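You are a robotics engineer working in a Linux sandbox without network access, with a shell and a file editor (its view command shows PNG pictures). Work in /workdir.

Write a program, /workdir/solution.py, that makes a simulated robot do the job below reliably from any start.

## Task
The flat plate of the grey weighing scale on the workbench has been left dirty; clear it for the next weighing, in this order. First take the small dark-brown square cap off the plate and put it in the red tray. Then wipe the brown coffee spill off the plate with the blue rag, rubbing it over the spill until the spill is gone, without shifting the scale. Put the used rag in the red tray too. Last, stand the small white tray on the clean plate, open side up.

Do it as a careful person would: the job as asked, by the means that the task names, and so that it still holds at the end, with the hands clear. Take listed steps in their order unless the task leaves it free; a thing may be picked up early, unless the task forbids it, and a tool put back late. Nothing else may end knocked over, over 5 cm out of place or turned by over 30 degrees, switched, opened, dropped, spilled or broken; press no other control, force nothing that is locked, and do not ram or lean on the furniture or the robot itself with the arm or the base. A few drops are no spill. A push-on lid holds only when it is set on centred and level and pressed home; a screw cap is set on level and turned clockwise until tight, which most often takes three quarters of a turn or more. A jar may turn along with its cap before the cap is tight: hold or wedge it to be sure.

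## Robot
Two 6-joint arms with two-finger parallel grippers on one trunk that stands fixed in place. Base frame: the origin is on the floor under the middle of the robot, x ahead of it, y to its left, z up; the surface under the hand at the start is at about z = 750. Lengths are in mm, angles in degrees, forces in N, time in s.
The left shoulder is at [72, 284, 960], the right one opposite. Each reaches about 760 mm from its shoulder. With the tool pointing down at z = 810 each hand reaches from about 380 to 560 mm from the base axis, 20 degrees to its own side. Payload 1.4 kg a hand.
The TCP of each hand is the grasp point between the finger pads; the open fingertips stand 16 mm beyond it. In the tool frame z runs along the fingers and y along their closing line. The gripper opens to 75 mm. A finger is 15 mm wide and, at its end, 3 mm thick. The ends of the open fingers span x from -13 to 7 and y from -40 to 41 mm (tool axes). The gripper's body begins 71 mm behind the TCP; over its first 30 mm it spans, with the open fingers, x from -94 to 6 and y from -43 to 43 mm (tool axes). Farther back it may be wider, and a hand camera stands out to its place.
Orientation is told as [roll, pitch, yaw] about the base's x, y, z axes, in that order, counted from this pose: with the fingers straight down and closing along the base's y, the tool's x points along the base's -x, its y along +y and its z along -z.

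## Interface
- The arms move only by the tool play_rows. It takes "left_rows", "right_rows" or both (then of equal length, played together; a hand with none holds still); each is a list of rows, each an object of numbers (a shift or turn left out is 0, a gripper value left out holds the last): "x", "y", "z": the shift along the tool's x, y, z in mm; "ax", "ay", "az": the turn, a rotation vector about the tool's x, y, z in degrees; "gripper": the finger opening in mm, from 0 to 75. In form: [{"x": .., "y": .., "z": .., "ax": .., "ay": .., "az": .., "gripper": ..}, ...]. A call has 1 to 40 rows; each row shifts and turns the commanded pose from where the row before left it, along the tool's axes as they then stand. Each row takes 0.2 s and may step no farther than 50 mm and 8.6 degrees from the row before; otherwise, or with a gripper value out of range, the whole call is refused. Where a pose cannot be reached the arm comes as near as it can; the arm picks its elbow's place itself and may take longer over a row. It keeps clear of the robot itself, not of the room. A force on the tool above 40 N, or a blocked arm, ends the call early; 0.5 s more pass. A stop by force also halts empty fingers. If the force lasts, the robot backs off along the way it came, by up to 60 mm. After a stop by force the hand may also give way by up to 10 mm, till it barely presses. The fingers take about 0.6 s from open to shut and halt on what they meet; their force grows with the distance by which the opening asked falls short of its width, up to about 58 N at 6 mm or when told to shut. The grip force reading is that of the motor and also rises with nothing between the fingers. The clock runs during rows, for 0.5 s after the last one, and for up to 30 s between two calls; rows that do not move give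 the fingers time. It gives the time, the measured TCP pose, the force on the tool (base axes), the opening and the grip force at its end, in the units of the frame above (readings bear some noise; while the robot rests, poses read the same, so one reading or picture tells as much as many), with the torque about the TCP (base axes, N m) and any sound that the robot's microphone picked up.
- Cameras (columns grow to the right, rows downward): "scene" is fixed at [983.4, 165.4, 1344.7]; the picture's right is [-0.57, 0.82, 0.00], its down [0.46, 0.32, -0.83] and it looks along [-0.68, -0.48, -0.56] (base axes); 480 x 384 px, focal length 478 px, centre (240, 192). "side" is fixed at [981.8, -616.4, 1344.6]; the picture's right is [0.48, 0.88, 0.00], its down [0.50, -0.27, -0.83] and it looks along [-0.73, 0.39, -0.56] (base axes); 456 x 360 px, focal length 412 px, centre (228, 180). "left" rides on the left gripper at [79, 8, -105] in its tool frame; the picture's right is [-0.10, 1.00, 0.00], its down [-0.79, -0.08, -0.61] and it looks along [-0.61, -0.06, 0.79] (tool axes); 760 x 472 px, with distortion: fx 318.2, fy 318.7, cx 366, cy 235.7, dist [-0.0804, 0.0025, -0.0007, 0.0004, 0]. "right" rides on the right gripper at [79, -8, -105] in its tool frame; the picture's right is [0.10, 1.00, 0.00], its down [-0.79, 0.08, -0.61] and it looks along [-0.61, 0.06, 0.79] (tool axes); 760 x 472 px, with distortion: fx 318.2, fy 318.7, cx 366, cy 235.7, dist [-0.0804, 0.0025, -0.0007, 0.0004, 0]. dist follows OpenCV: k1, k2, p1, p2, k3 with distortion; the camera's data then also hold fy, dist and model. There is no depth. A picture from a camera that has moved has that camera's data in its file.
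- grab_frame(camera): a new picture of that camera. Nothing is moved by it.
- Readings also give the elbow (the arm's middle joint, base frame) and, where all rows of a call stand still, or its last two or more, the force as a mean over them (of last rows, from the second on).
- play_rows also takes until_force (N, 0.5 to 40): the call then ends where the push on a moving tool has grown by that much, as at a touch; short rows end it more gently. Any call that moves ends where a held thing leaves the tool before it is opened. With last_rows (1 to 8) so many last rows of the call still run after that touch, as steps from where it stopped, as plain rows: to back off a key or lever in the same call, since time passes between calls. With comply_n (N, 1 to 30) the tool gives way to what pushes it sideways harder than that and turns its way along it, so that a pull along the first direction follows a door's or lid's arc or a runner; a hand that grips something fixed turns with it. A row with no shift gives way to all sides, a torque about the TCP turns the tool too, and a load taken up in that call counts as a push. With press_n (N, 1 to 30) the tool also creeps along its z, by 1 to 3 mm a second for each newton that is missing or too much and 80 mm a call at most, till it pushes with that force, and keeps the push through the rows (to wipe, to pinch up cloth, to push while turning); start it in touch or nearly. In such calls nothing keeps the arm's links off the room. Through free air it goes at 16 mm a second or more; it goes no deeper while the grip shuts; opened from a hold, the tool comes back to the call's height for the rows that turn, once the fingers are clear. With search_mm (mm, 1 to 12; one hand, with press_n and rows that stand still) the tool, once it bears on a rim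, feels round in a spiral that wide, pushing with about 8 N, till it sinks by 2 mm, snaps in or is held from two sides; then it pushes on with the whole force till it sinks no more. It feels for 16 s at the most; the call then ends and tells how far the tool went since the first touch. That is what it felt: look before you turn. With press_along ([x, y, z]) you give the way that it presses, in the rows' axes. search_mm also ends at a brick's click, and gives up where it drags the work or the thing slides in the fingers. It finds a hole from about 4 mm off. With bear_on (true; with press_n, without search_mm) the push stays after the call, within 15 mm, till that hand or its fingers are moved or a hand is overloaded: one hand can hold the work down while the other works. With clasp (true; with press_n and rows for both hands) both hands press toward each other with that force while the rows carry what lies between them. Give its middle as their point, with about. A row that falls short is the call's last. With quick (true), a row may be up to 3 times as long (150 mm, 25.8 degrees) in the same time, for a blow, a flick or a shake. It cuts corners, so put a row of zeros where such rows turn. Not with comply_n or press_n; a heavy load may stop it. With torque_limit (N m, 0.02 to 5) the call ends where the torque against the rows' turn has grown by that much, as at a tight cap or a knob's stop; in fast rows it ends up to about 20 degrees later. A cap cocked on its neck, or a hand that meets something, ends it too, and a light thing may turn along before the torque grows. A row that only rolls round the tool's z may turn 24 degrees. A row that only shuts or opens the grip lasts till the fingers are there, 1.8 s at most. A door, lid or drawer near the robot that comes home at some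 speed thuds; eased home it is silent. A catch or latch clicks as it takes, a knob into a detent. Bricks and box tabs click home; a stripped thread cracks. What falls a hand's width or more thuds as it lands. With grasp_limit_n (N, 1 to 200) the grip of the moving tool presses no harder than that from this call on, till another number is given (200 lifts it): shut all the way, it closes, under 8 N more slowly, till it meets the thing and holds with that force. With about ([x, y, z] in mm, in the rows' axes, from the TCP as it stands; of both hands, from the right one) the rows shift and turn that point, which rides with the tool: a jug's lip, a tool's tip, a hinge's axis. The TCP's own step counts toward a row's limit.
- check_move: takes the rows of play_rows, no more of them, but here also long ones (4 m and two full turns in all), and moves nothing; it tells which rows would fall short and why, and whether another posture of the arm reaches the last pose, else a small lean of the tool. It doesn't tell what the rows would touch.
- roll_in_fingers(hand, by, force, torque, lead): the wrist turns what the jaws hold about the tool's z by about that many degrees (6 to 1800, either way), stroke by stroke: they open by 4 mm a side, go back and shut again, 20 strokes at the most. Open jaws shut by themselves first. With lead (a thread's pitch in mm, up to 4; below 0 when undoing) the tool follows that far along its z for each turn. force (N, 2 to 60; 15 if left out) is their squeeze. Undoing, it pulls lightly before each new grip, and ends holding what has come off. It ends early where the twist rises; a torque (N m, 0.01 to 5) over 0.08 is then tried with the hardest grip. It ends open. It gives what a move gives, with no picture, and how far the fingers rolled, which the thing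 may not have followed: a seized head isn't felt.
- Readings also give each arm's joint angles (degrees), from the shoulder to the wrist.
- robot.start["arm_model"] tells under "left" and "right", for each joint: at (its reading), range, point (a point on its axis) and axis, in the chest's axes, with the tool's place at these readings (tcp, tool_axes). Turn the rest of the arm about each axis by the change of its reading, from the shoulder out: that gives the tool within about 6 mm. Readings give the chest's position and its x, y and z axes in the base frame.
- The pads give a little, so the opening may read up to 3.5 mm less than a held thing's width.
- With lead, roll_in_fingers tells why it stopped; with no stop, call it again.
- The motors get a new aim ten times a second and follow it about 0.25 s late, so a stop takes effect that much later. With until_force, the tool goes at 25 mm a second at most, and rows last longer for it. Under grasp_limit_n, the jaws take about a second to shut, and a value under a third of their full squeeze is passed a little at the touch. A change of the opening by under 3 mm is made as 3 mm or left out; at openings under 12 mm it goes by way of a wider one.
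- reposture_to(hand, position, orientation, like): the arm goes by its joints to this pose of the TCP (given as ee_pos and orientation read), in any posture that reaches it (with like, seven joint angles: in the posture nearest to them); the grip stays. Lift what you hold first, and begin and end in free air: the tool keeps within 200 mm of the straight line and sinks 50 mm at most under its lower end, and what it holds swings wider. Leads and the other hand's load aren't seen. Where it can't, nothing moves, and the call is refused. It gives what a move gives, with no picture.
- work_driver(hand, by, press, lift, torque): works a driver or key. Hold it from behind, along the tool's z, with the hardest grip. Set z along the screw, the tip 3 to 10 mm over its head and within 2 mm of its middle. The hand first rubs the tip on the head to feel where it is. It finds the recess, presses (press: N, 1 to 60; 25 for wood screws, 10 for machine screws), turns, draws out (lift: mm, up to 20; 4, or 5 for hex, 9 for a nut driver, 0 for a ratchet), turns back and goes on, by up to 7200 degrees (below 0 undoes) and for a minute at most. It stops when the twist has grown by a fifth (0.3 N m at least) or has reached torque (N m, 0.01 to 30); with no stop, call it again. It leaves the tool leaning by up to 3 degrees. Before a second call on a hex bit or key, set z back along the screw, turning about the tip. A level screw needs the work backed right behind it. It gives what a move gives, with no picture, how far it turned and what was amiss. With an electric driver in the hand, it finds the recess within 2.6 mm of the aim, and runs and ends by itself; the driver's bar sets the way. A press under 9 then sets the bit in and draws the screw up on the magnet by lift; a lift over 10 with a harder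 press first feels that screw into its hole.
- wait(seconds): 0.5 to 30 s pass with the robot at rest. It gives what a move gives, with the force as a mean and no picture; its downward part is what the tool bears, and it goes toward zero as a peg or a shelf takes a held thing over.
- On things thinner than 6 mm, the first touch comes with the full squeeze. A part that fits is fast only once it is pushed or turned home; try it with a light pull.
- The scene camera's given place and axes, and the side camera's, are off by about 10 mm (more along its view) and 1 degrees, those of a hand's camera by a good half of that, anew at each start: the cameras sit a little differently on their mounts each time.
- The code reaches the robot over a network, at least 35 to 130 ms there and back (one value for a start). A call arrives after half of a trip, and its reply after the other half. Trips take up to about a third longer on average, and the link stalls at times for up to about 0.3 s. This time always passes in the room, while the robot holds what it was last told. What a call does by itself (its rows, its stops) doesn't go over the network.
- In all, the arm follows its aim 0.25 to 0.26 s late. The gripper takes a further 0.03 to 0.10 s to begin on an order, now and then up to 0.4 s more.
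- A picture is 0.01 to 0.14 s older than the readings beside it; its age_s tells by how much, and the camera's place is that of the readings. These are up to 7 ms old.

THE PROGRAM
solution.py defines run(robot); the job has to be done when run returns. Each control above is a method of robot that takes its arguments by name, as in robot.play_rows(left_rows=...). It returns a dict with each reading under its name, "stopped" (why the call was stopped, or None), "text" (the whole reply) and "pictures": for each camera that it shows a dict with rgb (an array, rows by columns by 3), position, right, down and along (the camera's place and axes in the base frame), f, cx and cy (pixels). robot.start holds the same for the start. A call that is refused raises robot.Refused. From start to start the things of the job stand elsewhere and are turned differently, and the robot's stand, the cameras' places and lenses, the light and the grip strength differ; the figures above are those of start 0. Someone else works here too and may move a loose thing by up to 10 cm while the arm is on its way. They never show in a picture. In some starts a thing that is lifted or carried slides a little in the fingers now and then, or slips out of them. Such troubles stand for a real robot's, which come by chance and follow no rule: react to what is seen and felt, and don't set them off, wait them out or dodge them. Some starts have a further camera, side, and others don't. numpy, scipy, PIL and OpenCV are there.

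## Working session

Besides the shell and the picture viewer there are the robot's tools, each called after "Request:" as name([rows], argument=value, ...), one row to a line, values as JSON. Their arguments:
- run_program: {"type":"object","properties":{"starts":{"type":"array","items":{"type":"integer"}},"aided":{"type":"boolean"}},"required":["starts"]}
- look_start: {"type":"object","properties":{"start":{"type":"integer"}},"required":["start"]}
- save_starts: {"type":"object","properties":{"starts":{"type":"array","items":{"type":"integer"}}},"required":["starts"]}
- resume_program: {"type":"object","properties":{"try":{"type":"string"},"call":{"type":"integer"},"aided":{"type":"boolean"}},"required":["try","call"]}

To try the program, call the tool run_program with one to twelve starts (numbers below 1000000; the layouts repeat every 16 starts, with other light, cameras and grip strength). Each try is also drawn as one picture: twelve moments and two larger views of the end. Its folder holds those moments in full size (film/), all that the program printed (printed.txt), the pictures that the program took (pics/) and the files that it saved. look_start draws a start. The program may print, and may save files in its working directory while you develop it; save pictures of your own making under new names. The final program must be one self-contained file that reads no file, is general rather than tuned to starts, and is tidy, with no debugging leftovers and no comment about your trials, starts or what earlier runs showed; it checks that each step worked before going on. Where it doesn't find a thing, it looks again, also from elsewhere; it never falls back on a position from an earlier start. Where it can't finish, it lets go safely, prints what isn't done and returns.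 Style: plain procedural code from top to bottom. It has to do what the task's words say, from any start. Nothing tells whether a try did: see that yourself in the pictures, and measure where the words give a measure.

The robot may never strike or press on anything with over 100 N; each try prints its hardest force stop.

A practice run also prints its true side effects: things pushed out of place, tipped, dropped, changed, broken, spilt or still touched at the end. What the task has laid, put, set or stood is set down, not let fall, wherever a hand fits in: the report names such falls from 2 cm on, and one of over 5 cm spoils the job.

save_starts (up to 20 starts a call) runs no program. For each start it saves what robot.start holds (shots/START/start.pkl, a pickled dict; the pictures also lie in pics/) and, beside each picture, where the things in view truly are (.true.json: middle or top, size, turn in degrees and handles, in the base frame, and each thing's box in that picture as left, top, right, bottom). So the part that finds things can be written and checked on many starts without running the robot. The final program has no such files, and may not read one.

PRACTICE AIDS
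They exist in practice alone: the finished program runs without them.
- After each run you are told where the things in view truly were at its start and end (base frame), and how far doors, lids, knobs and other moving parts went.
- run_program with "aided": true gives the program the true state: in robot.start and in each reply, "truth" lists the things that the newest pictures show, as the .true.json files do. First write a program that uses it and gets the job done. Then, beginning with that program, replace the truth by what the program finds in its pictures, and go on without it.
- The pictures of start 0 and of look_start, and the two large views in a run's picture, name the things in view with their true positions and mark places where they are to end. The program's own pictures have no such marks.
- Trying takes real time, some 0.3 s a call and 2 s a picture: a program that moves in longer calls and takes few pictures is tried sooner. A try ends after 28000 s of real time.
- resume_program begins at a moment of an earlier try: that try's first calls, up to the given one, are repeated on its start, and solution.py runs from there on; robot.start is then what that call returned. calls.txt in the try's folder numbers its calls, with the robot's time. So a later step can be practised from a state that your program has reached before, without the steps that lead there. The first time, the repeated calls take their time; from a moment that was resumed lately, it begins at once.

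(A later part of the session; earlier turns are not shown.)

```bash
cd /workdir && wc -l src/*.py && cat src/b_move.py
```

```text
  608 src/a_see.py
  225 src/b_move.py
  512 src/c_job.py
   75 src/z_dev.py
 1420 total


# ---------------------------------------------------------------- planning

def grip_axes(yaw, lean):
    """The hand pointing down, leaning about its closing line (above 0: fingers toward the camera's side)."""
    return turn([0, 0, yaw]) @ turn([0, lean, 0]) @ DOWN


def tips_at(point, axes, depth):
    """The hand pose that has the middle of the fingers, so far from their ends, at a point."""
    return point - axes @ [-3, 0, 16 - depth], axes


def shifted(pose, shift):
    return pose[0] + shift, pose[1]


def backed(pose, distance):
    return shifted(pose, -distance * pose[1][:, 2])


def shoulder(s):
    return np.array(s.reading["chest position"]) + np.multiply(s.arm["point"][0], [1, 1, 0])


def polar(s, pose):
    """A hand pose as distance and bearing from the shoulder, height, twist of the wrist, and lean."""
    offset, yaw = pose[0] - shoulder(s), bearing(pose[1][:, 1]) - 90
    lean = turn_vector(turn([0, 0, -yaw]) @ pose[1] @ DOWN)
    return np.r_[np.hypot(*offset[:2]), bearing(offset), offset[2], wrap(yaw - bearing(offset)), lean]


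def arc(s, start, goal, bulge, hump):
    """Hand poses on an arc round the shoulder, bowed outward and upward."""
    start, goal = polar(s, start), polar(s, goal)
    change = np.abs(goal - start)
    length = np.linalg.norm([change[0], np.radians(change[1]) * start[0], change[2]]) + bulge + hump
    poses = []
    for t in np.linspace(0, 1, 2 + min(int(max(length / 35, change[3] / 15, change[4:].max() / 8)), 17))[1:]:
        radius, azimuth, height, twist, *lean = start + t * (goal - start)
        bow = np.sin(np.pi * t)
        poses.append((shoulder(s) + (radius + bulge * bow) * heading(azimuth) + (height + hump * bow) * UP,
                      turn([0, 0, azimuth + twist]) @ turn(lean) @ DOWN))
    return poses


def as_read(s, poses):
    """What the arm would read at these true poses."""
    (position, axes), (read_position, read_axes) = hand_pose(s), read_pose(s)
    return [(p + read_position - position, read_axes @ axes.T @ a) for p, a in poses]


def strain(s, pose):
    """A cost for coming near the end of reach, the wrist's stops, the shoulder, unknown ground or an obstacle."""
    position, axes = pose
    wrist = position - axes @ [45, 0, 166] - shoulder(s)
    slope = np.arctan2(axes[2, 2], axes[:, 2] @ heading(bearing(wrist)))
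    out, up = np.hypot(*wrist[:2]) - 20 - 74 * np.cos(slope), wrist[2] - 74 * np.sin(slope)
    stretch = np.hypot(out, up)
    forearm = np.arctan2(up, out) - np.arccos(np.clip((stretch ** 2 - 6192) / (504 * stretch), -1, 1))
    bulk = (BULK @ axes.T + position - shoulder(s))[:, :2]
    lines = [place[:2] - shoulder(s)[:2] for place in (s.middle, s.places.get("red tray", s.middle))]
    astray = np.min([np.linalg.norm(bulk - np.clip(bulk @ line / (line @ line), 0, 1)[:, None] * line, axis=1)
                     for line in lines], axis=0)
    excess = [(stretch - 480) / 12, (np.degrees(forearm - slope) - 88) / 4, (abs(polar(s, pose)[3]) - 95) / 7,
              (100 - np.linalg.norm(bulk, axis=1).min()) / 15, (astray.max() - 210) / 30]
    excess += [4 - np.linalg.norm(BULK @ (axes - a).T + position - p, axis=1).max() / 20 for p, a in s.bumps]
    return np.sum(np.maximum(excess, 0) ** 2)


def clearance(s, pose, gap):
    """The least height of the hand over bench, scale and trays; below 0 also when it is in the beam."""
    finger = FINGER + [0, gap / 2, 0]
    points = np.concatenate([finger, finger * [1, -1, 1], BULK]) @ pose[1].T + pose[0]
    return -99 if in_beam(points) else np.min(points[:, 2] - ground(s, points, 5))


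def in_beam(points):
    return np.all((points > BEAM[0]) & (points < BEAM[1]), axis=1).any()


def load_clear(s, pose):
    if s.load is None:
        return True
    points = s.load @ pose[1].T + pose[0]
    return not in_beam(points) and np.min(points[:, 2] - ground(s, points, 5)) > 5


def rows_through(start, poses, step, angle):
    """Rows that lead the hand from one pose through some others."""
    (position, axes), rows = start, []
    for goal, goal_axes in poses:
        spin = turn_vector(axes.T @ goal_axes)
        count = 1 + int(max(np.linalg.norm(goal - position) / step, np.linalg.norm(spin) / angle))
        for _ in range(count):
            row = np.r_[(goal - position) @ axes, spin] / count
            rows.append(dict(zip(("x", "y", "z", "ax", "ay", "az"), row.tolist())))
            axes = axes @ turn(spin / count)
        position = goal
    return rows


def route(s, poses, room):
    """A free way to the first of some poses, if the arm can go through them all with room to spare."""
    start, gap = hand_pose(s), s.reading[s.hand + "_finger_gap"]
    nudges = [shifted(pose, room * heading(angle)) for pose in poses[1:3] for angle in (180, 90, -90, 0)]
    for bulge, hump in ((0, 0), (60, 0), (0, 40), (120, 0), (70, 40), (180, 0)):
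        way = arc(s, start, poses[0], bulge, hump)
        if not all(clearance(s, pose, gap) > 8 and load_clear(s, pose) for pose in way[:-1]):
            continue
        rows = rows_through((read_pose(s)[0], s.commanded), as_read(s, way + poses[1:]) + poses[:2] + nudges, 999, 999)
        answer = s.robot.check_move(**{s.hand + "_rows": rows})["text"]
        note("      check", bulge, hump, len(way), len(rows), answer[:150])  #DEV
        if "fall short" not in answer:
            return way
        if int(re.search(r"\d+", answer).group()) >= len(way):
            break
    return None


def plan(s, options):
    """Of some options, each a cost and a list of hand poses, the cheapest that works, and the way there."""
    ranked = sorted(options, key=lambda option: option[0] + max(strain(s, pose) for pose in as_read(s, option[1])))
    for room in (12, 0):
        for cost, poses in ranked[:16]:
            note("    option", round(float(cost), 2), round(float(max(strain(s, p) for p in as_read(s, poses))), 2), poses[-1][0], polar(s, poses[-1]))  #DEV
            way = route(s, poses, room)
            if way:
                return way, poses
        if all(len(poses) == 1 for _, poses in ranked):
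            break
    raise OutOfReach("no way to reach the place")


# ---------------------------------------------------------------- moving

def move(s, poses=(), step=25, rest=0, gap=None, **options):
    """Lead the hand through some true poses, allowing for how far it lies off its command; then rest for some rows."""
    position, axes = hand_pose(s)
    poses = [(p, s.commanded @ axes.T @ a) for p, a in poses]
    rows = rows_through((position, s.commanded), poses, step, 7) + [{} for _ in range(rest)]
    if gap is not None:
        rows[0]["gripper"] = gap
    for first in range(0, len(rows), 40):
        s.reading = s.robot.play_rows(**{s.hand + "_rows": rows[first:first + 40]}, **options)
        dev_move(s, poses, options)  #DEV
        if s.reading["stopped"]:
            s.commanded = read_pose(s)[1]
            s.bumps += [hand_pose(s)] * ("left the tool" not in s.reading["stopped"])
            raise Setback(s.reading["stopped"])
    if poses:
        s.commanded = poses[-1][1]


def settle(s, pose, within=2.0):
    """Go to a pose close by and work off the joints' friction; ease off if the hand is held back."""
    pushed = np.zeros(3)
    for count in range(5):
        position, axes = hand_pose(s)
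        off = pose[0] - position
        if np.linalg.norm(off) < within and np.linalg.norm(turn_vector(axes.T @ pose[1])) < within:
            return
        pushed += off * (count > 0)
        if count > 1 and np.linalg.norm(off) > 15:
            s.bumps.append(pose)
            move(s, [(position - pushed, axes)], step=15)
            raise Setback("something is in the way")
        move(s, [pose], step=15)


def follow(s, way):
    stride = 4 if s.load is None else 2
    for first in range(0, len(way), stride):
        move(s, way[first:first + stride])
    settle(s, way[-1], 5)


def grip(s, gap, force=200):
    move(s, rest=1, gap=gap, grasp_limit_n=force)
    return s.reading[s.hand + "_finger_gap"]


def pressing(s, force):
    return {"press_n": force, "press_along": (-UP @ read_pose(s)[1]).tolist()}


def touch_down(s, force):
    """Sink until the hand, or what it holds, bears on something."""
    for _ in range(8):
        height = hand_pose(s)[0][2]
        move(s, rest=6, **pressing(s, force))
        if height - hand_pose(s)[0][2] < 6:
            return


def view_from(s, points, lowest=890):
    """Take the hand to where its camera sees some points well, if there is such a place."""
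    middle, here, options = points.mean(axis=0), hand_pose(s), []
    for twist in (-100, -70, -35, 0, 35, 70, 100):
        yaw = bearing(middle - shoulder(s)) + twist
        for lean in (-20, 0, 15):
            axes = grip_axes(yaw, lean)
            for ahead in (-120, -70, -20, 30):
                for aside in (-150, -100, -50, 0, 50, 100, 150):
                    for height in (lowest, lowest + 40, lowest + 80):
                        position = np.r_[(middle + ahead * heading(yaw) + aside * heading(yaw + 90))[:2], height]
                        eye = position + axes @ s.view.mount[0], axes @ s.view.mount[1]
                        share = visible_share(SimpleNamespace(**{**vars(s.view), "eye": eye}), points)
                        distance = np.linalg.norm(eye[0] - middle)
                        cost = (-12 * share + distance ** 2 / (eye[0][2] - middle[2]) / 200
                                + np.linalg.norm(position - here[0]) / 400 + abs(twist) / 200)
                        if share > 0.25 and abs(polar(s, (position, axes))[1]) < 115:
                            options.append((cost, [(position, axes)]))
    options = sorted(options, key=lambda option: option[0])[:500]
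    try:
        follow(s, plan(s, [option for option in options if clearance(s, option[1][0], 75) > 20])[0])
    except OutOfReach:
        return False
    return True


def disc(middle, radius):
    """Points over a disc at the height of the plate."""
    return np.array([[*middle[:2], PLATE] + r * radius * heading(a) for r in (0.5, 1) for a in range(0, 360, 20)])
```

```bash
cd /workdir && cat src/c_job.py
```

```text
# ---------------------------------------------------------------- finding

def first_guesses(robot):
    """Rough places of the things, from the pictures of the start.  The spill gives away a half hidden scale."""
    views = [make_view(picture) for picture in robot.start["pictures"].values()]
    guesses, middle, span = {}, (300, 0), 650
    for name, least in (("red tray", 0.1), ("scale", 0.36), ("spill", 0.45), ("white tray", 0.6), ("rag", 0.2)):
        yaws, foot = np.arange(0, SYMMETRY[name], 6), PLATE if name == "spill" else BENCH
        score, pose = max((search(view, name, middle, span, foot, yaws, 3 + span // 300) for view in views),
                          key=lambda result: result[0])
        note("guess", name, score, pose)  #DEV
        if score > least:
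            guesses.setdefault("scale" if name == "spill" else name, pose)
            middle, span = guesses.get("scale", pose), 340
    return guesses


def ring(middle, radius, first=0):
    return [np.r_[middle[:2], BENCH] + radius * heading(first + angle) for angle in (0, 60, -60, 120, -120, 180)]


def take_over(s, hand):
    """Move the other hand aside and go on with this one."""
    other, side = ("left", 1) if hand == "right" else ("right", -1)
    start_estimate(s, other)
    position, axes = hand_pose(s)
    aside = np.array(s.robot.start[other + "_ee_pos"], float)
    aside[1] = side * max(side * aside[1], 180)
    s.middle = aside
    if np.linalg.norm(aside - position) > 20:
        follow(s, plan(s, [(0, [(aside, grip_axes(0, 0))])])[0])
    start_estimate(s, hand)
    s.brightest, s.seated = take_view(s).picture["rgb"], False


def survey(s):
    """Choose the arm, lock its camera on to the red tray, and find the scale."""
    spots = [s.guesses[name][:3] for name in ("red tray", "scale") if name in s.guesses]
    spots += ring(spots[0], 150) if spots else []
    spots += [np.array([x, y, BENCH]) for y in (-200, 200, -450, 450) for x in (300, 520)]
    for spot in spots:
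        for _ in range(3):
            hand = "left" if s.guesses.get("scale", spot)[1] > 0 else "right"
            if hand != s.hand:
                take_over(s, hand)
            s.middle = s.guesses.get("scale", spot)[:3]
            if not view_from(s, disc(spot, 125), 930):
                break
            view = take_view(s)
            s.brightest = np.maximum(s.brightest, view.picture["rgb"])
            s.seated = s.seated or seat_camera(s, view, s.brightest)
            share, spot = lock_on(s, spot)
            if "red tray" in s.places and s.seated:
                s.middle = find(s, "scale")[:3]
                return
            if share < 0.3:
                break
    raise Setback("the red tray is not to be found")


def find(s, name):
    """See a thing, going to its last known place and then round about if need be."""
    pose, last = locate(s, name), s.places.get(name, s.guesses.get(name))
    middle, radius = s.places.get("scale", s.places["red tray"]), np.hypot(*SIZE[name][:2]) / 2 + 25
    spots = [] if last is None else [last[:3]] + ring(last, 100)
    spots += [middle[:3]] * (name == "cap") + ring(middle, 220, bearing(middle[:2] - s.places["red tray"][:2]))
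    for count, spot in enumerate(spots):
        if pose is None and view_from(s, disc(spot, radius)):
            if count > 0 and name in ("cap", "rag", "white tray"):
                s.places.pop(name, None)
            pose = locate(s, name)
    if pose is None:
        raise Setback(f"the {name} is not to be found")
    return pose


def follow_thing(name, poses, before, after):
    """Hand poses moved along with a thing, and how far the thing's corners have gone."""
    spin = turn([0, 0, wrap(after[5] - before[5], SYMMETRY[name])])
    spin = turn([after[3], after[4], 0]) @ spin @ turn([before[3], before[4], 0]).T
    distance = np.linalg.norm(after[:3] - before[:3]) + np.radians(np.linalg.norm(turn_vector(spin))) * SIZE[name][0] / 2
    return [(after[:3] + spin @ (p - before[:3]), spin @ a) for p, a in poses], distance


def approach(s, name, options):
    """Go to the first pose of the best option at a thing, and aim the rest anew from there."""
    pose = find(s, name)
    for _ in range(4):
        way, poses = plan(s, options(s, pose))
        follow(s, way)
        seen = find(s, name)
        poses, distance = follow_thing(name, poses, pose, seen)
        note("  approach", name, distance)  #DEV
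        if distance < 25:
            if np.linalg.norm(hand_pose(s)[0] - poses[0][0]) > 30:
                follow(s, plan(s, [(0, poses)])[0])
            return poses
        pose = seen
    raise Setback(f"the {name} does not stay put")


def close_in(s, name, poses):
    """Go down from the first pose to the second, looking on the way whether the thing is still there."""
    for share in (0.0, 0.55, 1.0):
        pose = s.places[name]
        settle(s, (poses[0][0] + share * (poses[1][0] - poses[0][0]), poses[1][1]), 3)
        seen = locate(s, name) if share else pose
        if seen is None and visible_share(rag_view(s), marks_of(name, pose)) > 0.25:
            raise Setback(f"the {name} has gone")
        poses, distance = follow_thing(name, poses, pose, pose if seen is None else seen)
        note("  close in", name, distance)  #DEV
        if distance > (30 if name == "rag" else 15):
            raise Setback(f"the {name} has moved")
    settle(s, poses[1])
    return poses


# ---------------------------------------------------------------- holding

def take_hold(s, name):
    """Note where a thing sits in the hand."""
    (position, axes), pose = hand_pose(s), s.places[name]
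    if s.held is None:
        s.taken_at = position, axes
    s.held, s.in_hand = name, ((pose[:3] - position) @ axes, axes.T @ thing_axes(pose))
    rim = outline(*SIZE[name][:2], 12 if name == "white tray" else 0, 15)[0]
    s.load = None if name == "rag" else (to_base(pose, np.r_[rim, rim + SIZE[name][2] * UP]) - position) @ axes
    del s.places[name]


def held_pose(s):
    """The pose of the thing in the hand."""
    position, axes = hand_pose(s)
    axes, position = axes @ s.in_hand[1], position + axes @ s.in_hand[0]
    yaw = bearing(axes[:, 0])
    return np.r_[position, turn_vector(axes @ turn([0, 0, -yaw]))[:2], yaw]


def hand_for(s, point, yaw):
    """The hand pose that has the thing in the hand level at a point."""
    axes = turn([0, 0, yaw]) @ s.in_hand[1].T
    return point - axes @ s.in_hand[0], axes


def let_go(s, gap):
    """Open the fingers and draw them back."""
    name, pose = s.held, held_pose(s)
    pose[2:5] = ground(s, pose[None, :3])[0], 0, 0
    s.held, s.load, s.guesses[name] = None, None, pose
    if name in SLOT:
        s.places[name] = pose
        set_thing(s, name, pose, stands_level(s, pose))
    grip(s, gap)
    start = hand_pose(s)
    for distance in (25, 65):
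        settle(s, backed(start, distance), 6)
    grip(s, 75)


def still_held(s):
    least, most = (18, 45) if s.held == "cap" else (0.3, 15)
    return least < s.reading[s.hand + "_finger_gap"] < most and s.reading[s.hand + "_grip_force"] > 2


def put_back(s):
    """Set the held thing down where it was taken from; if there is no way, then where the hand is."""
    position, axes = hand_pose(s)
    try:
        follow(s, plan(s, [(0, [(np.r_[s.taken_at[0][:2], position[2]], s.taken_at[1])])])[0])
        pose = s.taken_at
    except OutOfReach:
        pose = np.r_[position[:2], ground(s, position[None], 30)[0] + 25], axes
    settle(s, shifted(pose, 8 * UP), 5)
    touch_down(s, 3)


def recover(s):
    """After a setback: set down what is still held, and lift the hand clear."""
    for attempt in range(3):
        try:
            if s.held:
                if still_held(s) and attempt < 2:
                    put_back(s)
                let_go(s, min(s.reading[s.hand + "_finger_gap"] + 20, 75))
            if hand_pose(s)[0][2] < BENCH + 80:
                settle(s, backed(hand_pose(s), 55), 8)
            grip(s, 75)
            return
        except (Setback, s.robot.Refused) as setback:
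            print("While drawing back:", setback)


# ---------------------------------------------------------------- the cap

def cap_grasps(s, cap):
    options = []
    for yaw in cap[5] + np.arange(0, 360, 90):
        for lean in (0, 12, 22, -12, -24):
            pose = tips_at(cap[:3] + 15 * UP, grip_axes(yaw, lean), 7)
            lifted = shifted(pose, (BENCH + 52 - cap[2]) * UP)
            cost = abs(lean) / 15 + abs(polar(s, pose)[3]) / 90 + max(0, 2 - clearance(s, pose, 56))
            options.append((cost, [backed(pose, 65), pose, lifted]))
    return options


def cap_places(s, tray):
    """By a long wall of the red tray, which leaves the middle free for the rag."""
    options = []
    for x, y in ((0, 22), (0, -22), (25, 22), (25, -22), (-25, 22), (-25, -22), (0, 0), (35, 0), (-35, 0)):
        for yaw in tray[5] + np.arange(0, 360, 45):
            pose = hand_for(s, to_base(tray, [x, y, 11]), yaw)
            cost = (abs(x) / 40 + (y == 0) + abs(wrap(yaw - tray[5], 90)) / 45 + abs(polar(s, pose)[3]) / 120
                    + max(0, 2 - clearance(s, pose, 56)))
            options.append((cost, [shifted(pose, 41 * UP), pose, backed(pose, 60)]))
    return options


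def clear_cap(s):
    """Put the cap in the red tray."""
    for name in ("red tray", "cap"):
        find(s, name)
    if not inside("red tray", s.places["red tray"], s.places["cap"][:3], 10):
        poses = approach(s, "cap", cap_grasps)
        grip(s, 56)
        poses = close_in(s, "cap", poses)
        take_hold(s, "cap")
        grip(s, 0, 20)
        settle(s, poses[2], 4)
        if not still_held(s):
            raise Setback("the cap is not in the fingers")
        poses = approach(s, "red tray", cap_places)
        for pose in poses[:2]:
            settle(s, pose, 3)
        touch_down(s, 2)
        let_go(s, s.reading[s.hand + "_finger_gap"] + 16)
    if not inside("red tray", s.places["red tray"], find(s, "cap")[:3], 10):
        raise Setback("the cap is not in the red tray")
    s.cap_in_tray = to_thing(s.places["red tray"], s.places["cap"][:3])


# ---------------------------------------------------------------- the spill and the rag

def find_stain(s, middle, radius, least):
    """Middle and radius of the largest stain within a circle on the plate, in the scale's frame; None if clean."""
    points = grid(PAN, 70, 1, SIZE["scale"][2])
    within, brown = np.linalg.norm(points[..., :2] - middle[:2], axis=2) < radius, np.full(points.shape[:2], np.nan)
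    for _ in range(3):
        unseen = points[within & np.isnan(brown)]
        if len(unseen) < 0.15 * within.sum():
            break
        look(s)
        hide_held_rag(s)
        view_from(s, to_base(s.places["scale"], unseen[::1 + len(unseen) // 80]), 900)
        if "scale" not in look(s, "scale", "white tray"):
            find(s, "scale")
        hide_held_rag(s)
        brown = np.fmin(brown, see_brown(s, points))
        note("  plate: unseen", np.isnan(brown[within]).mean(), "max", np.nanmax(np.r_[0, brown[within]]))  #DEV
    stain = points[largest_patch(within & (brown > least))]
    if len(stain) < 40:
        return None
    centre, extent = cv2.minEnclosingCircle(stain[:, :2].astype(np.float32))
    note("  stain", len(stain), centre, extent)  #DEV
    return np.r_[centre, SIZE["scale"][2]], extent


def rag_grasps(s, rag):
    options = []
    for yaw in rag[5] + np.arange(0, 360, 90):
        for ahead in (0, 12, 24, -12, -24, 40, -40):
            for lean in (0, 10, -10):
                pose = tips_at(rag[:3] + ahead * heading(yaw) + 16 * UP, grip_axes(yaw, lean), 0)
                cost = (abs(ahead) / 15 + abs(lean) / 8 + abs(polar(s, pose)[3]) / 60
                        + max(0, 12 - clearance(s, pose, 60)))
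                options.append((cost, [backed(pose, 60), pose, (np.r_[pose[0][:2], RAG_HEIGHT], pose[1])]))
    return options


def pick_rag(s):
    poses = approach(s, "rag", rag_grasps)
    grip(s, 60)
    poses = close_in(s, "rag", poses)
    touch_down(s, 5)
    take_hold(s, "rag")
    move(s, rest=6, gap=0, grasp_limit_n=200, **pressing(s, 5))
    settle(s, poses[2], 8)
    if not still_held(s):
        raise Setback("the rag is not in the fingers")


def beside_beam(points, room):
    """Points of the plate, kept so far in front of the robot's beam."""
    return np.c_[np.maximum(points[:, 0], BEAM[1, 0] + room), points[:, 1:]]


def wipe_poses(s, scale):
    """Over the spill, on its middle and round its edge."""
    middle, options = to_base(scale, s.spill[0]), []
    rim = np.array([middle + (s.spill[1] + 4) * heading(angle) for angle in (0, 90, -90, 135, -135, 180)])
    for room in (8, 16, 24, 32):
        points = beside_beam(np.r_[[middle], rim], room)
        for twist in range(-90, 91, 30):
            for lean in (0, 12, 22, 32, -12):
                axes = grip_axes(bearing(middle - shoulder(s)) + twist, lean)
                poses = [tips_at(point + 12 * UP, axes, 0) for point in points]
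                over = backed(poses[0], (RAG_HEIGHT - poses[0][0][2]) / -axes[2, 2])
                cost = (abs(twist) / 90 + abs(lean) / 10 + (points[-1, 0] - rim[-1, 0]) / 5
                        + 9 * (min(clearance(s, pose, 0) for pose in poses) < 0))
                options.append((cost, [over, *poses]))
        if rim[-1, 0] > BEAM[1, 0] + 32:
            break
    return options


def wipe(s):
    """Rub the rag over the spill, in strokes one way and then across."""
    over, pose, *rim = approach(s, "scale", wipe_poses)
    settle(s, pose, 4)
    touch_down(s, 4)
    position, axes = hand_pose(s)
    middle, radius, strokes = to_base(s.places["scale"], s.spill[0]), max(s.spill[1], 15) + 6, []
    for along in (heading(90), heading(0)):
        for k, offset in enumerate(np.linspace(-0.9, 0.9, 2 + int(radius / 7))):
            for end in (-1, 1) if k % 2 else (1, -1):
                strokes.append(middle + radius * (offset * np.cross(along, UP) + end * np.sqrt(1.1 - offset ** 2) * along))
    path = [tips_at(point, axes, 0)[0] for point in strokes]
    path = [(np.array([max(x, rim[-1][0][0]), y, position[2]]), axes) for x, y, _ in path]
    move(s, path, step=14, **pressing(s, 4))
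    settle(s, backed(hand_pose(s), 30), 10)
    settle(s, over, 10)
    if not still_held(s):
        raise Setback("the rag has slipped out")


def rag_places(s, tray):
    """The rag hangs as a strip along the hand's x axis; that goes along the tray, beside the cap."""
    options, aside = [], -10 * np.sign(s.cap_in_tray[1])
    for yaw in tray[5] + np.arange(0, 360, 90):
        for lean in (0, 12, 22, -12):
            point = to_base(tray, [0, aside, 22]) + s.in_hand[0][0] * heading(yaw)
            pose = tips_at(point, grip_axes(yaw, lean), 0)
            over = backed(pose, (RAG_HEIGHT - pose[0][2]) / -pose[1][2, 2])
            cost = abs(wrap(yaw - tray[5], 180)) / 10 + abs(lean) / 10 + max(0, 6 - clearance(s, pose, 22))
            options.append((cost, [over, pose]))
    return options


def stow_rag(s):
    over, pose = approach(s, "red tray", rag_places)
    settle(s, over, 4)
    for share in (0.5, 1):
        settle(s, (over[0] + share * (pose[0] - over[0]), pose[1]), 3)
    let_go(s, 20)


def rag_stowed(s):
    """Whether the rag lies within the red tray."""
    view_from(s, disc(s.places["red tray"], 100))
    tray = find(s, "red tray")
    blue = blue_patch(s, tray, 200, BENCH + SIZE["red tray"][2])
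    outside = np.sum(~inside("red tray", tray, blue, -3))
    note("  rag in tray", len(blue), outside)  #DEV
    return len(blue) > 300 and outside < 0.1 * len(blue)


def wipe_spill(s):
    """Wipe until no trace of the spill is seen, and then once more."""
    for _ in range(4):
        wipe(s)
        if find_stain(s, s.spill[0], s.spill[1] + 3, 0.03) is None:
            break
    wipe(s)
    s.wiped = True


def clean_plate(s):
    """Wipe the spill off, then put the rag in the red tray."""
    stain = find_stain(s, PAN, 70, 0.07)
    if stain:
        s.spill, s.wiped = s.spill if s.spill and not s.wiped else stain, False
    if s.spill is None:
        raise Setback("the spill is not to be found")
    if s.wiped and rag_stowed(s):
        return
    pick_rag(s)
    if not s.wiped:
        wipe_spill(s)
    stow_rag(s)
    if not rag_stowed(s):
        raise Setback("the rag is not in the red tray")
    if find_stain(s, PAN, 70, 0.07):
        raise Setback("the plate is still stained")


# ---------------------------------------------------------------- the white tray

def way_out(s, tray):
    """The shift that brings the white tray out from under the robot's beam, if need be, and clear of the scale."""
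    rim, scale = to_base(tray, outline(141, 96, 20, 15)[0]), s.places["scale"]
    shifts = [length * heading(angle) for length in (0, 20, 40, 60, 80) for angle in range(0, 360, 20)]
    free = [shift for shift in shifts if not in_beam(rim + shift + 60 * UP)
            and (tray[2] > BENCH + 9 or not shift.any() or not inside("scale", scale, rim + shift).any())]
    return min(free, key=lambda shift: 1.5 * np.linalg.norm(shift) + np.linalg.norm(tray[:3] + shift - scale[:3]),
               default=np.zeros(3))


def lift_poses(pose, tray, shift):
    """The hand draws the white tray aside, and then lifts it higher than the plate."""
    return [shifted(pose, shift + 4 * UP), shifted(pose, shift + (PLATE + 28 - tray[2]) * UP)]


def tray_grasps(s, tray):
    """The tray is wider than the gripper opens, so it is taken by a wall."""
    walls = [((x, side * 38.5, 0), 0) for x in (-36, -18, 0, 18, 36) for side in (-1, 1)]
    walls += [((side * 61, y, 0), 90) for y in (-14, 0, 14) for side in (-1, 1)]
    options, shift = [], way_out(s, tray)
    for point, along in walls:
        for yaw in (along, along + 180):
            for lean in (0, 12, 22, -12, -22, -32):
                corner = 10 * np.sin(np.radians(abs(lean)))
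                pose = tips_at(to_base(tray, point + (6.5 + corner) * UP), thing_axes(tray) @ grip_axes(yaw, lean), 0)
                cost = (np.linalg.norm(point) / 15 + abs(lean) / 15 + abs(polar(s, pose)[3]) / 120
                        + max(0, 2 - clearance(s, pose, 30)))
                options.append((cost, [backed(pose, 65), pose, lift_poses(pose, tray, shift)[-1]]))
    return options


def tray_places(s, scale):
    """On the middle of the pan and square with it, unless the robot's beam is in the way."""
    options = []
    for away in (0, 7, 14):
        for yaw in scale[5] + np.arange(0, 360, 15):
            pose = hand_for(s, to_base(scale, PAN + (SIZE["scale"][2] + 7) * UP) + [away, 0, 0], yaw)
            over = shifted(pose, 20 * UP)
            cost = (away / 7 + abs(wrap(yaw - scale[5], 90)) / 30 + abs(polar(s, pose)[3]) / 120
                    + 20 * (not load_clear(s, shifted(over, [-5, 0, 0]))) + 20 * (clearance(s, pose, 30) < 0))
            options.append((cost, [over, pose, backed(pose, 60)]))
    return options


def check_tray_in_hand(s):
    """See how the white tray sits in the fingers now."""
    look(s)
    view, pose = s.view, held_pose(s)
    spread = np.array([8, 8, 8, 6, 6, 8])
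    guess = pose.copy()
    for reach in (12, 9, 6, 4):
        edges = match_edges(view, "white tray", guess, reach)
        guess = least_squares(lambda p: np.r_[np.arcsinh(edge_misfit(edges, view.eye, p)), (p - pose) / spread], guess).x
    fitting = np.sum(np.abs(edge_misfit(edges, view.eye, guess)) < 1)
    note("  in hand", fitting, edges.seen.sum(), pose, guess)  #DEV
    dev_thing(s, "white tray", guess)  #DEV
    if fitting < max(0.55 * edges.seen.sum(), 12):
        raise Setback("the white tray is not in the fingers as it should be")
    s.places["white tray"] = guess
    take_hold(s, "white tray")


def tray_placed(s):
    tray, scale = s.places["white tray"], s.places["scale"]
    return np.linalg.norm(to_thing(scale, tray[:3]) - PAN - SIZE["scale"][2] * UP) < 22


def place_tray(s):
    """Stand the white tray on the plate."""
    find(s, "white tray")
    if not tray_placed(s):
        poses = approach(s, "white tray", tray_grasps)
        grip(s, 30)
        pose, tray = close_in(s, "white tray", poses)[1], s.places["white tray"]
        take_hold(s, "white tray")
        grip(s, 0, 40)
        for pose in lift_poses(pose, tray, way_out(s, tray)):
            settle(s, pose, 8)
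        check_tray_in_hand(s)
        follow(s, plan(s, tray_places(s, s.places["scale"]))[0])
        check_tray_in_hand(s)
        way, poses = plan(s, tray_places(s, s.places["scale"]))
        follow(s, way)
        settle(s, poses[1], 3)
        touch_down(s, 2)
        let_go(s, 26)
    view_from(s, disc(s.places["scale"], 120))
    if look(s, "scale", "white tray") < {"scale", "white tray"} or not tray_placed(s):
        raise Setback("the white tray is not on the plate")


# ---------------------------------------------------------------- the job

def run(robot):
    s = SimpleNamespace(robot=robot, reading=robot.start, hand=None, held=None, spill=None, wiped=False, bumps=[])
    dev_start(s)  #DEV
    s.guesses = first_guesses(robot)
    steps = [(survey, "find the scale"), (clear_cap, "put the cap in the red tray"),
             (clean_plate, "wipe the plate and put the rag in the red tray"),
             (place_tray, "stand the white tray on the plate")]
    for index, (step, task) in enumerate(steps):
        for _ in range(TRIES):
            try:
                note("=====", task)  #DEV
                step(s)
                break
            except (Setback, robot.Refused, np.linalg.LinAlgError) as setback:
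                print(f"Setback while trying to {task}: {setback}")
                note("!!!!!", setback)  #DEV
                recover(s)
        else:
            print("Not done:", "; ".join(task for _, task in steps[index:]))
            return
    print("Done: cap and rag are in the red tray, and the white tray stands on the clean plate.")
```

```bash
cd /workdir && cat src/a_see.py | sed -n 1,330p
```

```text
"""Clear the scale: cap into the red tray, wipe the spill, rag into the red tray, white tray onto the plate.

One arm does the job.  Its hand camera matches outlines of known size, which gives the places of the
things and the offsets of the arm's soft joints at once.  Every grasp is aimed anew from close by, and
every step is checked in a picture.  Lengths are in mm, angles in degrees, in the base frame.
"""
import re
from types import SimpleNamespace

import cv2
import numpy as np
from scipy.ndimage import gaussian_filter1d
from scipy.optimize import least_squares
from scipy.spatial.transform import Rotation

BENCH = 750.0
PLATE = BENCH + 18
TRAY_FLOOR = BENCH + 4
PAN = np.array([0.0, 18.0, 0.0])
UP = np.array([0.0, 0.0, 1.0])
DOWN = np.diag([-1.0, 1.0, -1.0])
BEAM = np.array([[-70.0, -430.0, 797.0], [170.0, 430.0, 865.0]])  # the robot's own cross beam
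BULK = np.array([(-94, -43, -71), (-94, 43, -71), (6, -52, -71), (6, 52, -71), (100, -22, -90), (100, 22, -90),
                 (-45, -45, -190), (-45, 45, -190)], float)  # corners of gripper, camera and wrist, in tool axes
FINGER = np.array([(x, y, z) for z, back, thick in ((16, -13, 3), (6, -20, 5), (-4, -28, 8), (-14, -35, 11),
                                                    (-24, -43, 15), (-34, -50, 17), (-44, -58, 20))
                   for x, y in ((7, 0), (7, thick), (-3, thick), (back, 0), (back, 3))], float)
RAG_HEIGHT = BENCH + 145  # a rag that hangs from the hand at this height clears the trays
TRIES = 6

# Length, width and height.  A thing's pose is x, y, z of its foot, two tilts and its yaw.
SIZE = {"scale": (170, 220, 18), "red tray": (150, 110, 35), "white tray": (125, 80, 20),
        "cap": (31, 27, 26), "rag": (157, 157, 2), "spill": (50, 50, 0)}
SYMMETRY = {"scale": 360, "red tray": 180, "white tray": 180, "cap": 90, "rag": 90, "spill": 1}

# Lower and upper bounds on brightness, log(red / green) and log(blue / green), and how soft they are.
COLOURS = {"grey": ((-1.2, -0.07, -0.07), (9, 0.05, 0.06), (0.3, 0.04, 0.04)),
           "white": ((-0.6, -0.04, -0.11), (9, 0.07, 0.03), (0.3, 0.04, 0.04)),
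           "green": ((-1.2, -0.16, -0.15), (9, -0.045, -0.04), (0.3, 0.04, 0.04)),
           "blue": ((-1.7, -0.36, 0.04), (9, -0.105, 0.23), (0.3, 0.04, 0.04)),
           "brown": ((-9, 0.2, -0.9), (-0.5, 0.55, -0.2), (0.3, 0.1, 0.1)),
           "red": ((-9, 0.5, -0.3), (9, 9, 0.25), (0.3, 0.2, 0.2)),
           "maroon": ((-9, 0.09, 0.015), (9, 0.48, 0.3), (0.3, 0.06, 0.06))}

# The estimate: offsets of the joints, turn and shift of the camera on its mount, poses of things, shift of the arm.
JOINTS, MOUNT_TURN, MOUNT_SHIFT = slice(0, 7), slice(7, 10), slice(10, 13)
SLOT = {"scale": slice(13, 19), "red tray": slice(19, 25), "white tray": slice(25, 31)}
ARM_SHIFT = slice(31, 34)


class Setback(Exception):
    """An attempt went wrong; it may be tried again."""


class OutOfReach(Setback):
    """The arm has no way to a place."""


# ---------------------------------------------------------------- geometry

def turn(vector):
    return cv2.Rodrigues(np.radians(np.array(vector, float)))[0]


def turn_vector(axes):
    return Rotation.from_matrix(axes).as_rotvec(degrees=True)


def wrap(angle, period=360.0):
    return (angle + period / 2) % period - period / 2


def bearing(vector):
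    return np.degrees(np.arctan2(vector[1], vector[0]))


def heading(angle):
    return np.array([np.cos(np.radians(angle)), np.sin(np.radians(angle)), 0.0])


def thing_axes(pose):
    return turn([pose[3], pose[4], 0]) @ turn([0, 0, pose[5]])


def to_base(pose, points):
    return np.asarray(points) @ thing_axes(pose).T + pose[:3]


def to_thing(pose, points):
    return (np.asarray(points) - pose[:3]) @ thing_axes(pose)


def inside(name, pose, points, margin=0.0):
    """Whether the points lie over the thing, at least the margin within its outline."""
    return np.all(np.abs(to_thing(pose, points)[..., :2]) < np.array(SIZE[name][:2]) / 2 - margin, axis=-1)


def outline(length, width, radius, step, middle=(0, 0)):
    """Points round a rounded rectangle, and their outward normals."""
    points, normals = [], []
    for quarter in range(4):
        out, along = heading(90 * quarter), heading(90 * quarter + 90)
        depth, half = np.array((length, width) if quarter % 2 == 0 else (width, length)) / 2 - radius
        straight, bent = round(2 * half / step), round(np.pi / 2 * radius / step)
        for k in range(straight):
            points.append((depth + radius) * out + half * ((2 * k + 1) / straight - 1) * along)
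            normals.append(out)
        for k in range(bent):
            normals.append(heading(90 * (quarter + (k + 0.5) / bent)))
            points.append(depth * out + half * along + radius * normals[-1])
    return np.array(points) + [*middle, 0], np.array(normals)


def patch(length, width, count, middle=(0, 0)):
    """Points over a rectangle; they have no normals."""
    steps = np.linspace(-0.5, 0.5, count)
    points = np.array([[middle[0] + length * a, middle[1] + width * b, 0] for a in steps for b in steps])
    return points, 0 * points


# What is seen in the plane of each thing's top.
MARKS = {
    "scale": [("step", *outline(170, 220, 20, 10)), ("green", *outline(60, 24, 0, 6, (0, -86))),
              ("dark", *outline(18, 18, 9, 3.5, (55, -86))), ("grey", *patch(130, 150, 3, (0, 20)))],
    "red tray": [("red rim", *outline(147, 107, 11, 8)), ("red", *patch(130, 90, 5))],
    "white tray": [("white rim", *outline(122.5, 77.5, 11, 6)), ("white", *patch(95, 50, 4))],
    "cap": [("step", *outline(31, 27, 0, 5)), ("maroon", *outline(31, 27, 0, 5)), ("maroon", *patch(23, 19, 5))],
    "rag": [("blue", *outline(157, 157, 0, 16)), ("blue", *patch(135, 135, 6))],
    "spill": [("brown", *patch(20, 20, 4)), ("grey", outline(80, 80, 40, 16)[0], np.zeros((16, 3)))],
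}


# ---------------------------------------------------------------- pictures

def colour_planes(rgb):
    """Brightness, log(red / green) and log(blue / green) of a picture."""
    log = np.log(cv2.GaussianBlur(rgb.astype(np.float32), (0, 0), 0.7) + 10)
    return np.dstack([log.mean(axis=2), log[..., 0] - log[..., 1], log[..., 2] - log[..., 1]])


def bench_colour(planes):
    """The colour that a picture gives to the bright, nearly grey bench."""
    grey = planes[(planes[..., 0] < 5.55) & (np.abs(planes[..., 1:]).max(axis=2) < 0.25)]
    return np.median(grey[grey[:, 0] >= np.percentile(grey[:, 0], 85)], axis=0)


def make_view(picture, tint=None):
    """A picture in colours counted from the bench's, with its camera.  Hidden pixels are NaN."""
    planes = colour_planes(picture["rgb"])
    bench = bench_colour(planes)
    if tint is not None:
        bench[1:] = tint
    planes -= bench
    planes[[0, -1]] = planes[:, [0, -1]] = np.nan
    axes = np.array([picture["right"], picture["down"], picture["along"]], float).T
    told = np.array(picture["position"], float), Rotation.from_matrix(axes).as_matrix()
    return SimpleNamespace(picture=picture, planes=planes, tint=bench[1:], told=told, eye=told)


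def project(view, points):
    local = (points - view.eye[0]) @ view.eye[1]
    flat = local[..., :2] / np.maximum(local[..., 2:], 1e-3)
    squared = np.minimum((flat ** 2).sum(axis=-1, keepdims=True), 3.5)
    lens = view.picture
    k1, k2 = lens.get("dist", (0, 0))[:2]
    return flat * (1 + k1 * squared + k2 * squared ** 2) * [lens["f"], lens.get("fy", lens["f"])] + [lens["cx"], lens["cy"]]


def sample(view, points):
    """The colours at a two-dimensional array of points; NaN where they are hidden, also behind the beam."""
    pixels = np.clip(project(view, points), -9, 9999).astype(np.float32)
    colours = cv2.remap(view.planes, pixels, None, cv2.INTER_LINEAR, borderMode=cv2.BORDER_REPLICATE)
    low, high = ((corner - view.eye[0]) / (points - view.eye[0] + 1e-6) for corner in BEAM + [[-6], [6]])
    enter, leave = np.minimum(low, high).max(axis=-1), np.maximum(low, high).min(axis=-1)
    colours[np.maximum(enter, 0) < np.minimum(leave, 1)] = np.nan
    return colours


def hide(view, points, border):
    """Blank out the hull of some points."""
    hull = cv2.convexHull(np.clip(project(view, points), -3000, 3000).astype(np.int32))
    mask = cv2.fillConvexPoly(np.zeros(view.planes.shape[:2], np.uint8), hull, 1)
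    view.planes[cv2.dilate(mask, np.ones((2 * border + 1,) * 2)) > 0] = np.nan


def grid(middle, span, step, z):
    steps = np.arange(-round(span / step), round(span / step) + 1) * step
    x, y = np.meshgrid(middle[0] + steps, middle[1] + steps)
    return np.dstack([x, y, np.full_like(x, z)])


def likeness(colour, planes):
    """From 0 to 1, how well the pixels match a colour."""
    low, high, soft = np.float32(COLOURS[colour])
    return np.clip((np.minimum(planes - low, high - planes) / soft).min(axis=-1) + 0.5, 0, 1)


def edge_strength(kind, facing, deep, inner, on, outer, far):
    """How clearly five samples across an outline show an edge of that kind; from 1 on it is clear.

    A step has to be sharp, unlike a shadow; where the side wall faces the camera, it is darker than the top."""
    if kind == "step":
        across, before, after = (np.linalg.norm(change, axis=-1) for change in (inner - outer, deep - inner, outer - far))
        return (np.where(facing, (inner - outer)[..., 0], across) - 0.8 * (before + after)) / 0.1
    if kind == "dark":
        return (outer - inner)[..., 0] / 0.2
    if kind == "white rim":
        return (2 * on - inner - outer)[..., 0] / 0.16
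    if kind == "red rim":
        return (2 * on - inner - outer) @ np.float32([1, 1.3, 0]) / 0.2
    return 1.5 * (likeness(kind, inner) - likeness(kind, outer)) + 0 * on[..., 0]


def search(view, name, middle, span, foot, yaws, step):
    """Slide and turn a thing's marks over the picture.  Gives the best score (at most 1) and its pose."""
    margin = int(np.hypot(*SIZE[name][:2]) / 2 / step) + 2
    points = grid(middle, (round(span / step) + margin) * step, step, foot + SIZE[name][2])
    size = len(points) - 2 * margin
    on = sample(view, points)
    across = max(2.5, step, 1.5 * np.linalg.norm(points[margin, margin] - view.eye[0]) / view.picture["f"])
    near, far = ([cv2.warpAffine(on, np.c_[np.eye(2), -distance / step * heading(22.5 * k)[:2]], on.shape[:2],
                                 borderMode=cv2.BORDER_REPLICATE) for k in range(16)] for distance in (across, 2 * across))
    layers = []
    for kind, marks, normals in MARKS[name]:
        if normals.any():
            edges = [edge_strength(kind, (view.eye[0] - points) @ heading(22.5 * k) > 0,
                                   far[k - 8], near[k - 8], on, near[k], far[k]) for k in range(16)]
            maps = [np.clip(edges[k] - np.clip(edges[k - 4], 0, None), 0, 1) for k in range(16)]
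            maps = [(np.nan_to_num(m), np.isfinite(m)) for m in maps]
            maps = [(cv2.dilate(m, np.ones((3, 3))) * 1.5 + m * 0.5 - 0.8) * seen / 1.2 for m, seen in maps]
        else:
            maps = [np.nan_to_num(2 * likeness(kind, on) - 1.5) * 2] * 16
        layers.append((marks, np.degrees(np.arctan2(normals[:, 1], normals[:, 0])), maps))
    count = sum(len(marks) for marks, _, _ in layers)
    astray = np.linalg.norm(grid((0, 0), span, step, 0), axis=2).astype(np.float32) / span
    best_score, best_pose = -np.inf, None
    for yaw in yaws:
        total = -0.03 * count * astray
        for marks, angles, maps in layers:
            shifts = np.rint(marks @ turn([0, 0, yaw]).T / step).astype(int) + margin
            for (x, y, _), k in zip(shifts, np.rint((angles + yaw) / 22.5).astype(int) % 16):
                total += maps[k][y:y + size, x:x + size]
        row, column = np.unravel_index(total.argmax(), total.shape)
        if total[row, column] > best_score:
            best_score = total[row, column]
            best_pose = np.array([*points[row + margin, column + margin, :2], foot, 0, 0, yaw], float)
    return best_score / count, best_pose


def match_edges(view, name, pose, reach):
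    """Look across a thing's outlines for the nearest edges, so many third-widths of the probe each way."""
    found = []
    for kind, marks, normals in MARKS[name]:
        if not normals.any():
            continue
        marks = marks + SIZE[name][2] * UP
        points, out = to_base(pose, marks), normals @ thing_axes(pose).T
        probe = np.maximum(2.2, 1.6 * np.linalg.norm(points - view.eye[0], axis=1) / view.picture["f"])
        steps = np.arange(-reach - 6, reach + 7)
        line = points[:, None] + (steps * probe[:, None] / 3)[..., None] * out[:, None]
        planes = sample(view, line)
        facing = ((view.eye[0] - points) * out).sum(axis=1, keepdims=True) > 0
        strength = edge_strength(kind, facing, *(planes[:, k:k + 2 * reach + 1] for k in range(0, 13, 3)))
        seen = np.isfinite(strength[:, reach - 2:reach + 3]).all(axis=1)
        strength = gaussian_filter1d(np.nan_to_num(strength), 1.3, axis=1)
        best = np.argmax(np.arcsinh(strength) * np.exp(-0.5 * (steps[6:-6] / reach) ** 2), axis=1)
        rows = np.arange(len(best))
        good = seen & (strength[rows, best] > 0.35) & (best > 0) & (best < 2 * reach)
        found.append((marks, normals, (line[rows, best + 6] - view.eye[0]) @ view.eye[1], probe, seen, good))
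    return SimpleNamespace(**dict(zip(("marks", "normals", "rays", "probe", "seen", "good"),
                                      map(np.concatenate, zip(*found)))))


def edge_misfit(edges, eye, pose):
    """How far the matched edges lie from the outlines, in units of their uncertainty."""
    origin, rays = to_thing(pose, eye[0]), edges.rays @ eye[1].T @ thing_axes(pose)
    hits = origin + rays * ((edges.marks[:, 2] - origin[2]) / rays[:, 2])[:, None]
    return (((hits - edges.marks) * edges.normals).sum(axis=1) / (0.45 * edges.probe))[edges.good]


def find_fingertips(rgb, hand):
    """The pixels of the two open fingertips, each as a dark wedge with a blunt end, and how clear they are."""
    light = np.log(cv2.GaussianBlur(rgb.astype(np.float32), (0, 0), 0.7).mean(axis=2) + 40)
    wedge = np.array([(-3 - 0.05 * k, k, -1, 0) for k in range(2, 30, 3)]
                     + [(3 + 0.78 * k, k, 0.79, -0.61) for k in range(1, 23, 2)]
                     + [(k, 0, 0, -1) for k in np.linspace(-2, 2, 6)])
    tips, scores = [], []
    for side in (-1, 1):
        middle = np.array([366 + 85 * side, 200])
        axes = turn([0, 0, 5.6 if hand == "right" else -5.6])[:2, :2] * [side, 1]
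        total = 0
        for point, normal in zip(wedge[:, :2], wedge[:, 2:]):
            outer, inner = (cv2.getRectSubPix(light, (91, 91), (middle + axes @ (point + d * normal)).tolist())
                            for d in (1.5, -1.5))
            total = total + np.tanh((outer - inner) / 0.6) / len(wedge)
        total = cv2.resize(total, None, fx=4, fy=4, interpolation=cv2.INTER_CUBIC)
        _, score, _, peak = cv2.minMaxLoc(total)
        tips.append(middle + (np.array(peak) + 0.5) / 4 - 45.5)
        scores.append(score)
    return np.array(tips), min(scores)


# ---------------------------------------------------------------- the estimate of arm and things

def read_pose(s):
    axes = Rotation.from_euler("xyz", s.reading[s.hand + "_orientation"], degrees=True).as_matrix() @ DOWN
    return np.array(s.reading[s.hand + "_ee_pos"], float), axes


def arm_chain(s, angles):
    """The rigid motion of the hand from the model's posture to these joint angles."""
    shift, axes = np.array(s.reading["chest position"], float), np.eye(3)
    for axis, point, at, angle in zip(s.arm["axis"], s.arm["point"], s.arm["at"], angles):
        joint = turn(np.multiply(axis, angle - at))
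        shift, axes = shift + axes @ (point - joint @ point), axes @ joint
    return shift, axes


def hand_pose(s, state=None):
    """Where the hand truly is: its reading, moved by the offsets of the joints."""
    angles, state = np.array(s.reading[s.hand + "_joint angles"], float), s.state if state is None else state
    shift, axes = arm_chain(s, angles)
    true_shift, true_axes = arm_chain(s, angles + state[JOINTS])
    position, tool = read_pose(s)
    error = true_axes @ axes.T
    return true_shift + error @ (position - shift) + state[ARM_SHIFT], error @ tool


def camera_pose(s, view, state):
    """Where the hand camera truly is."""
```

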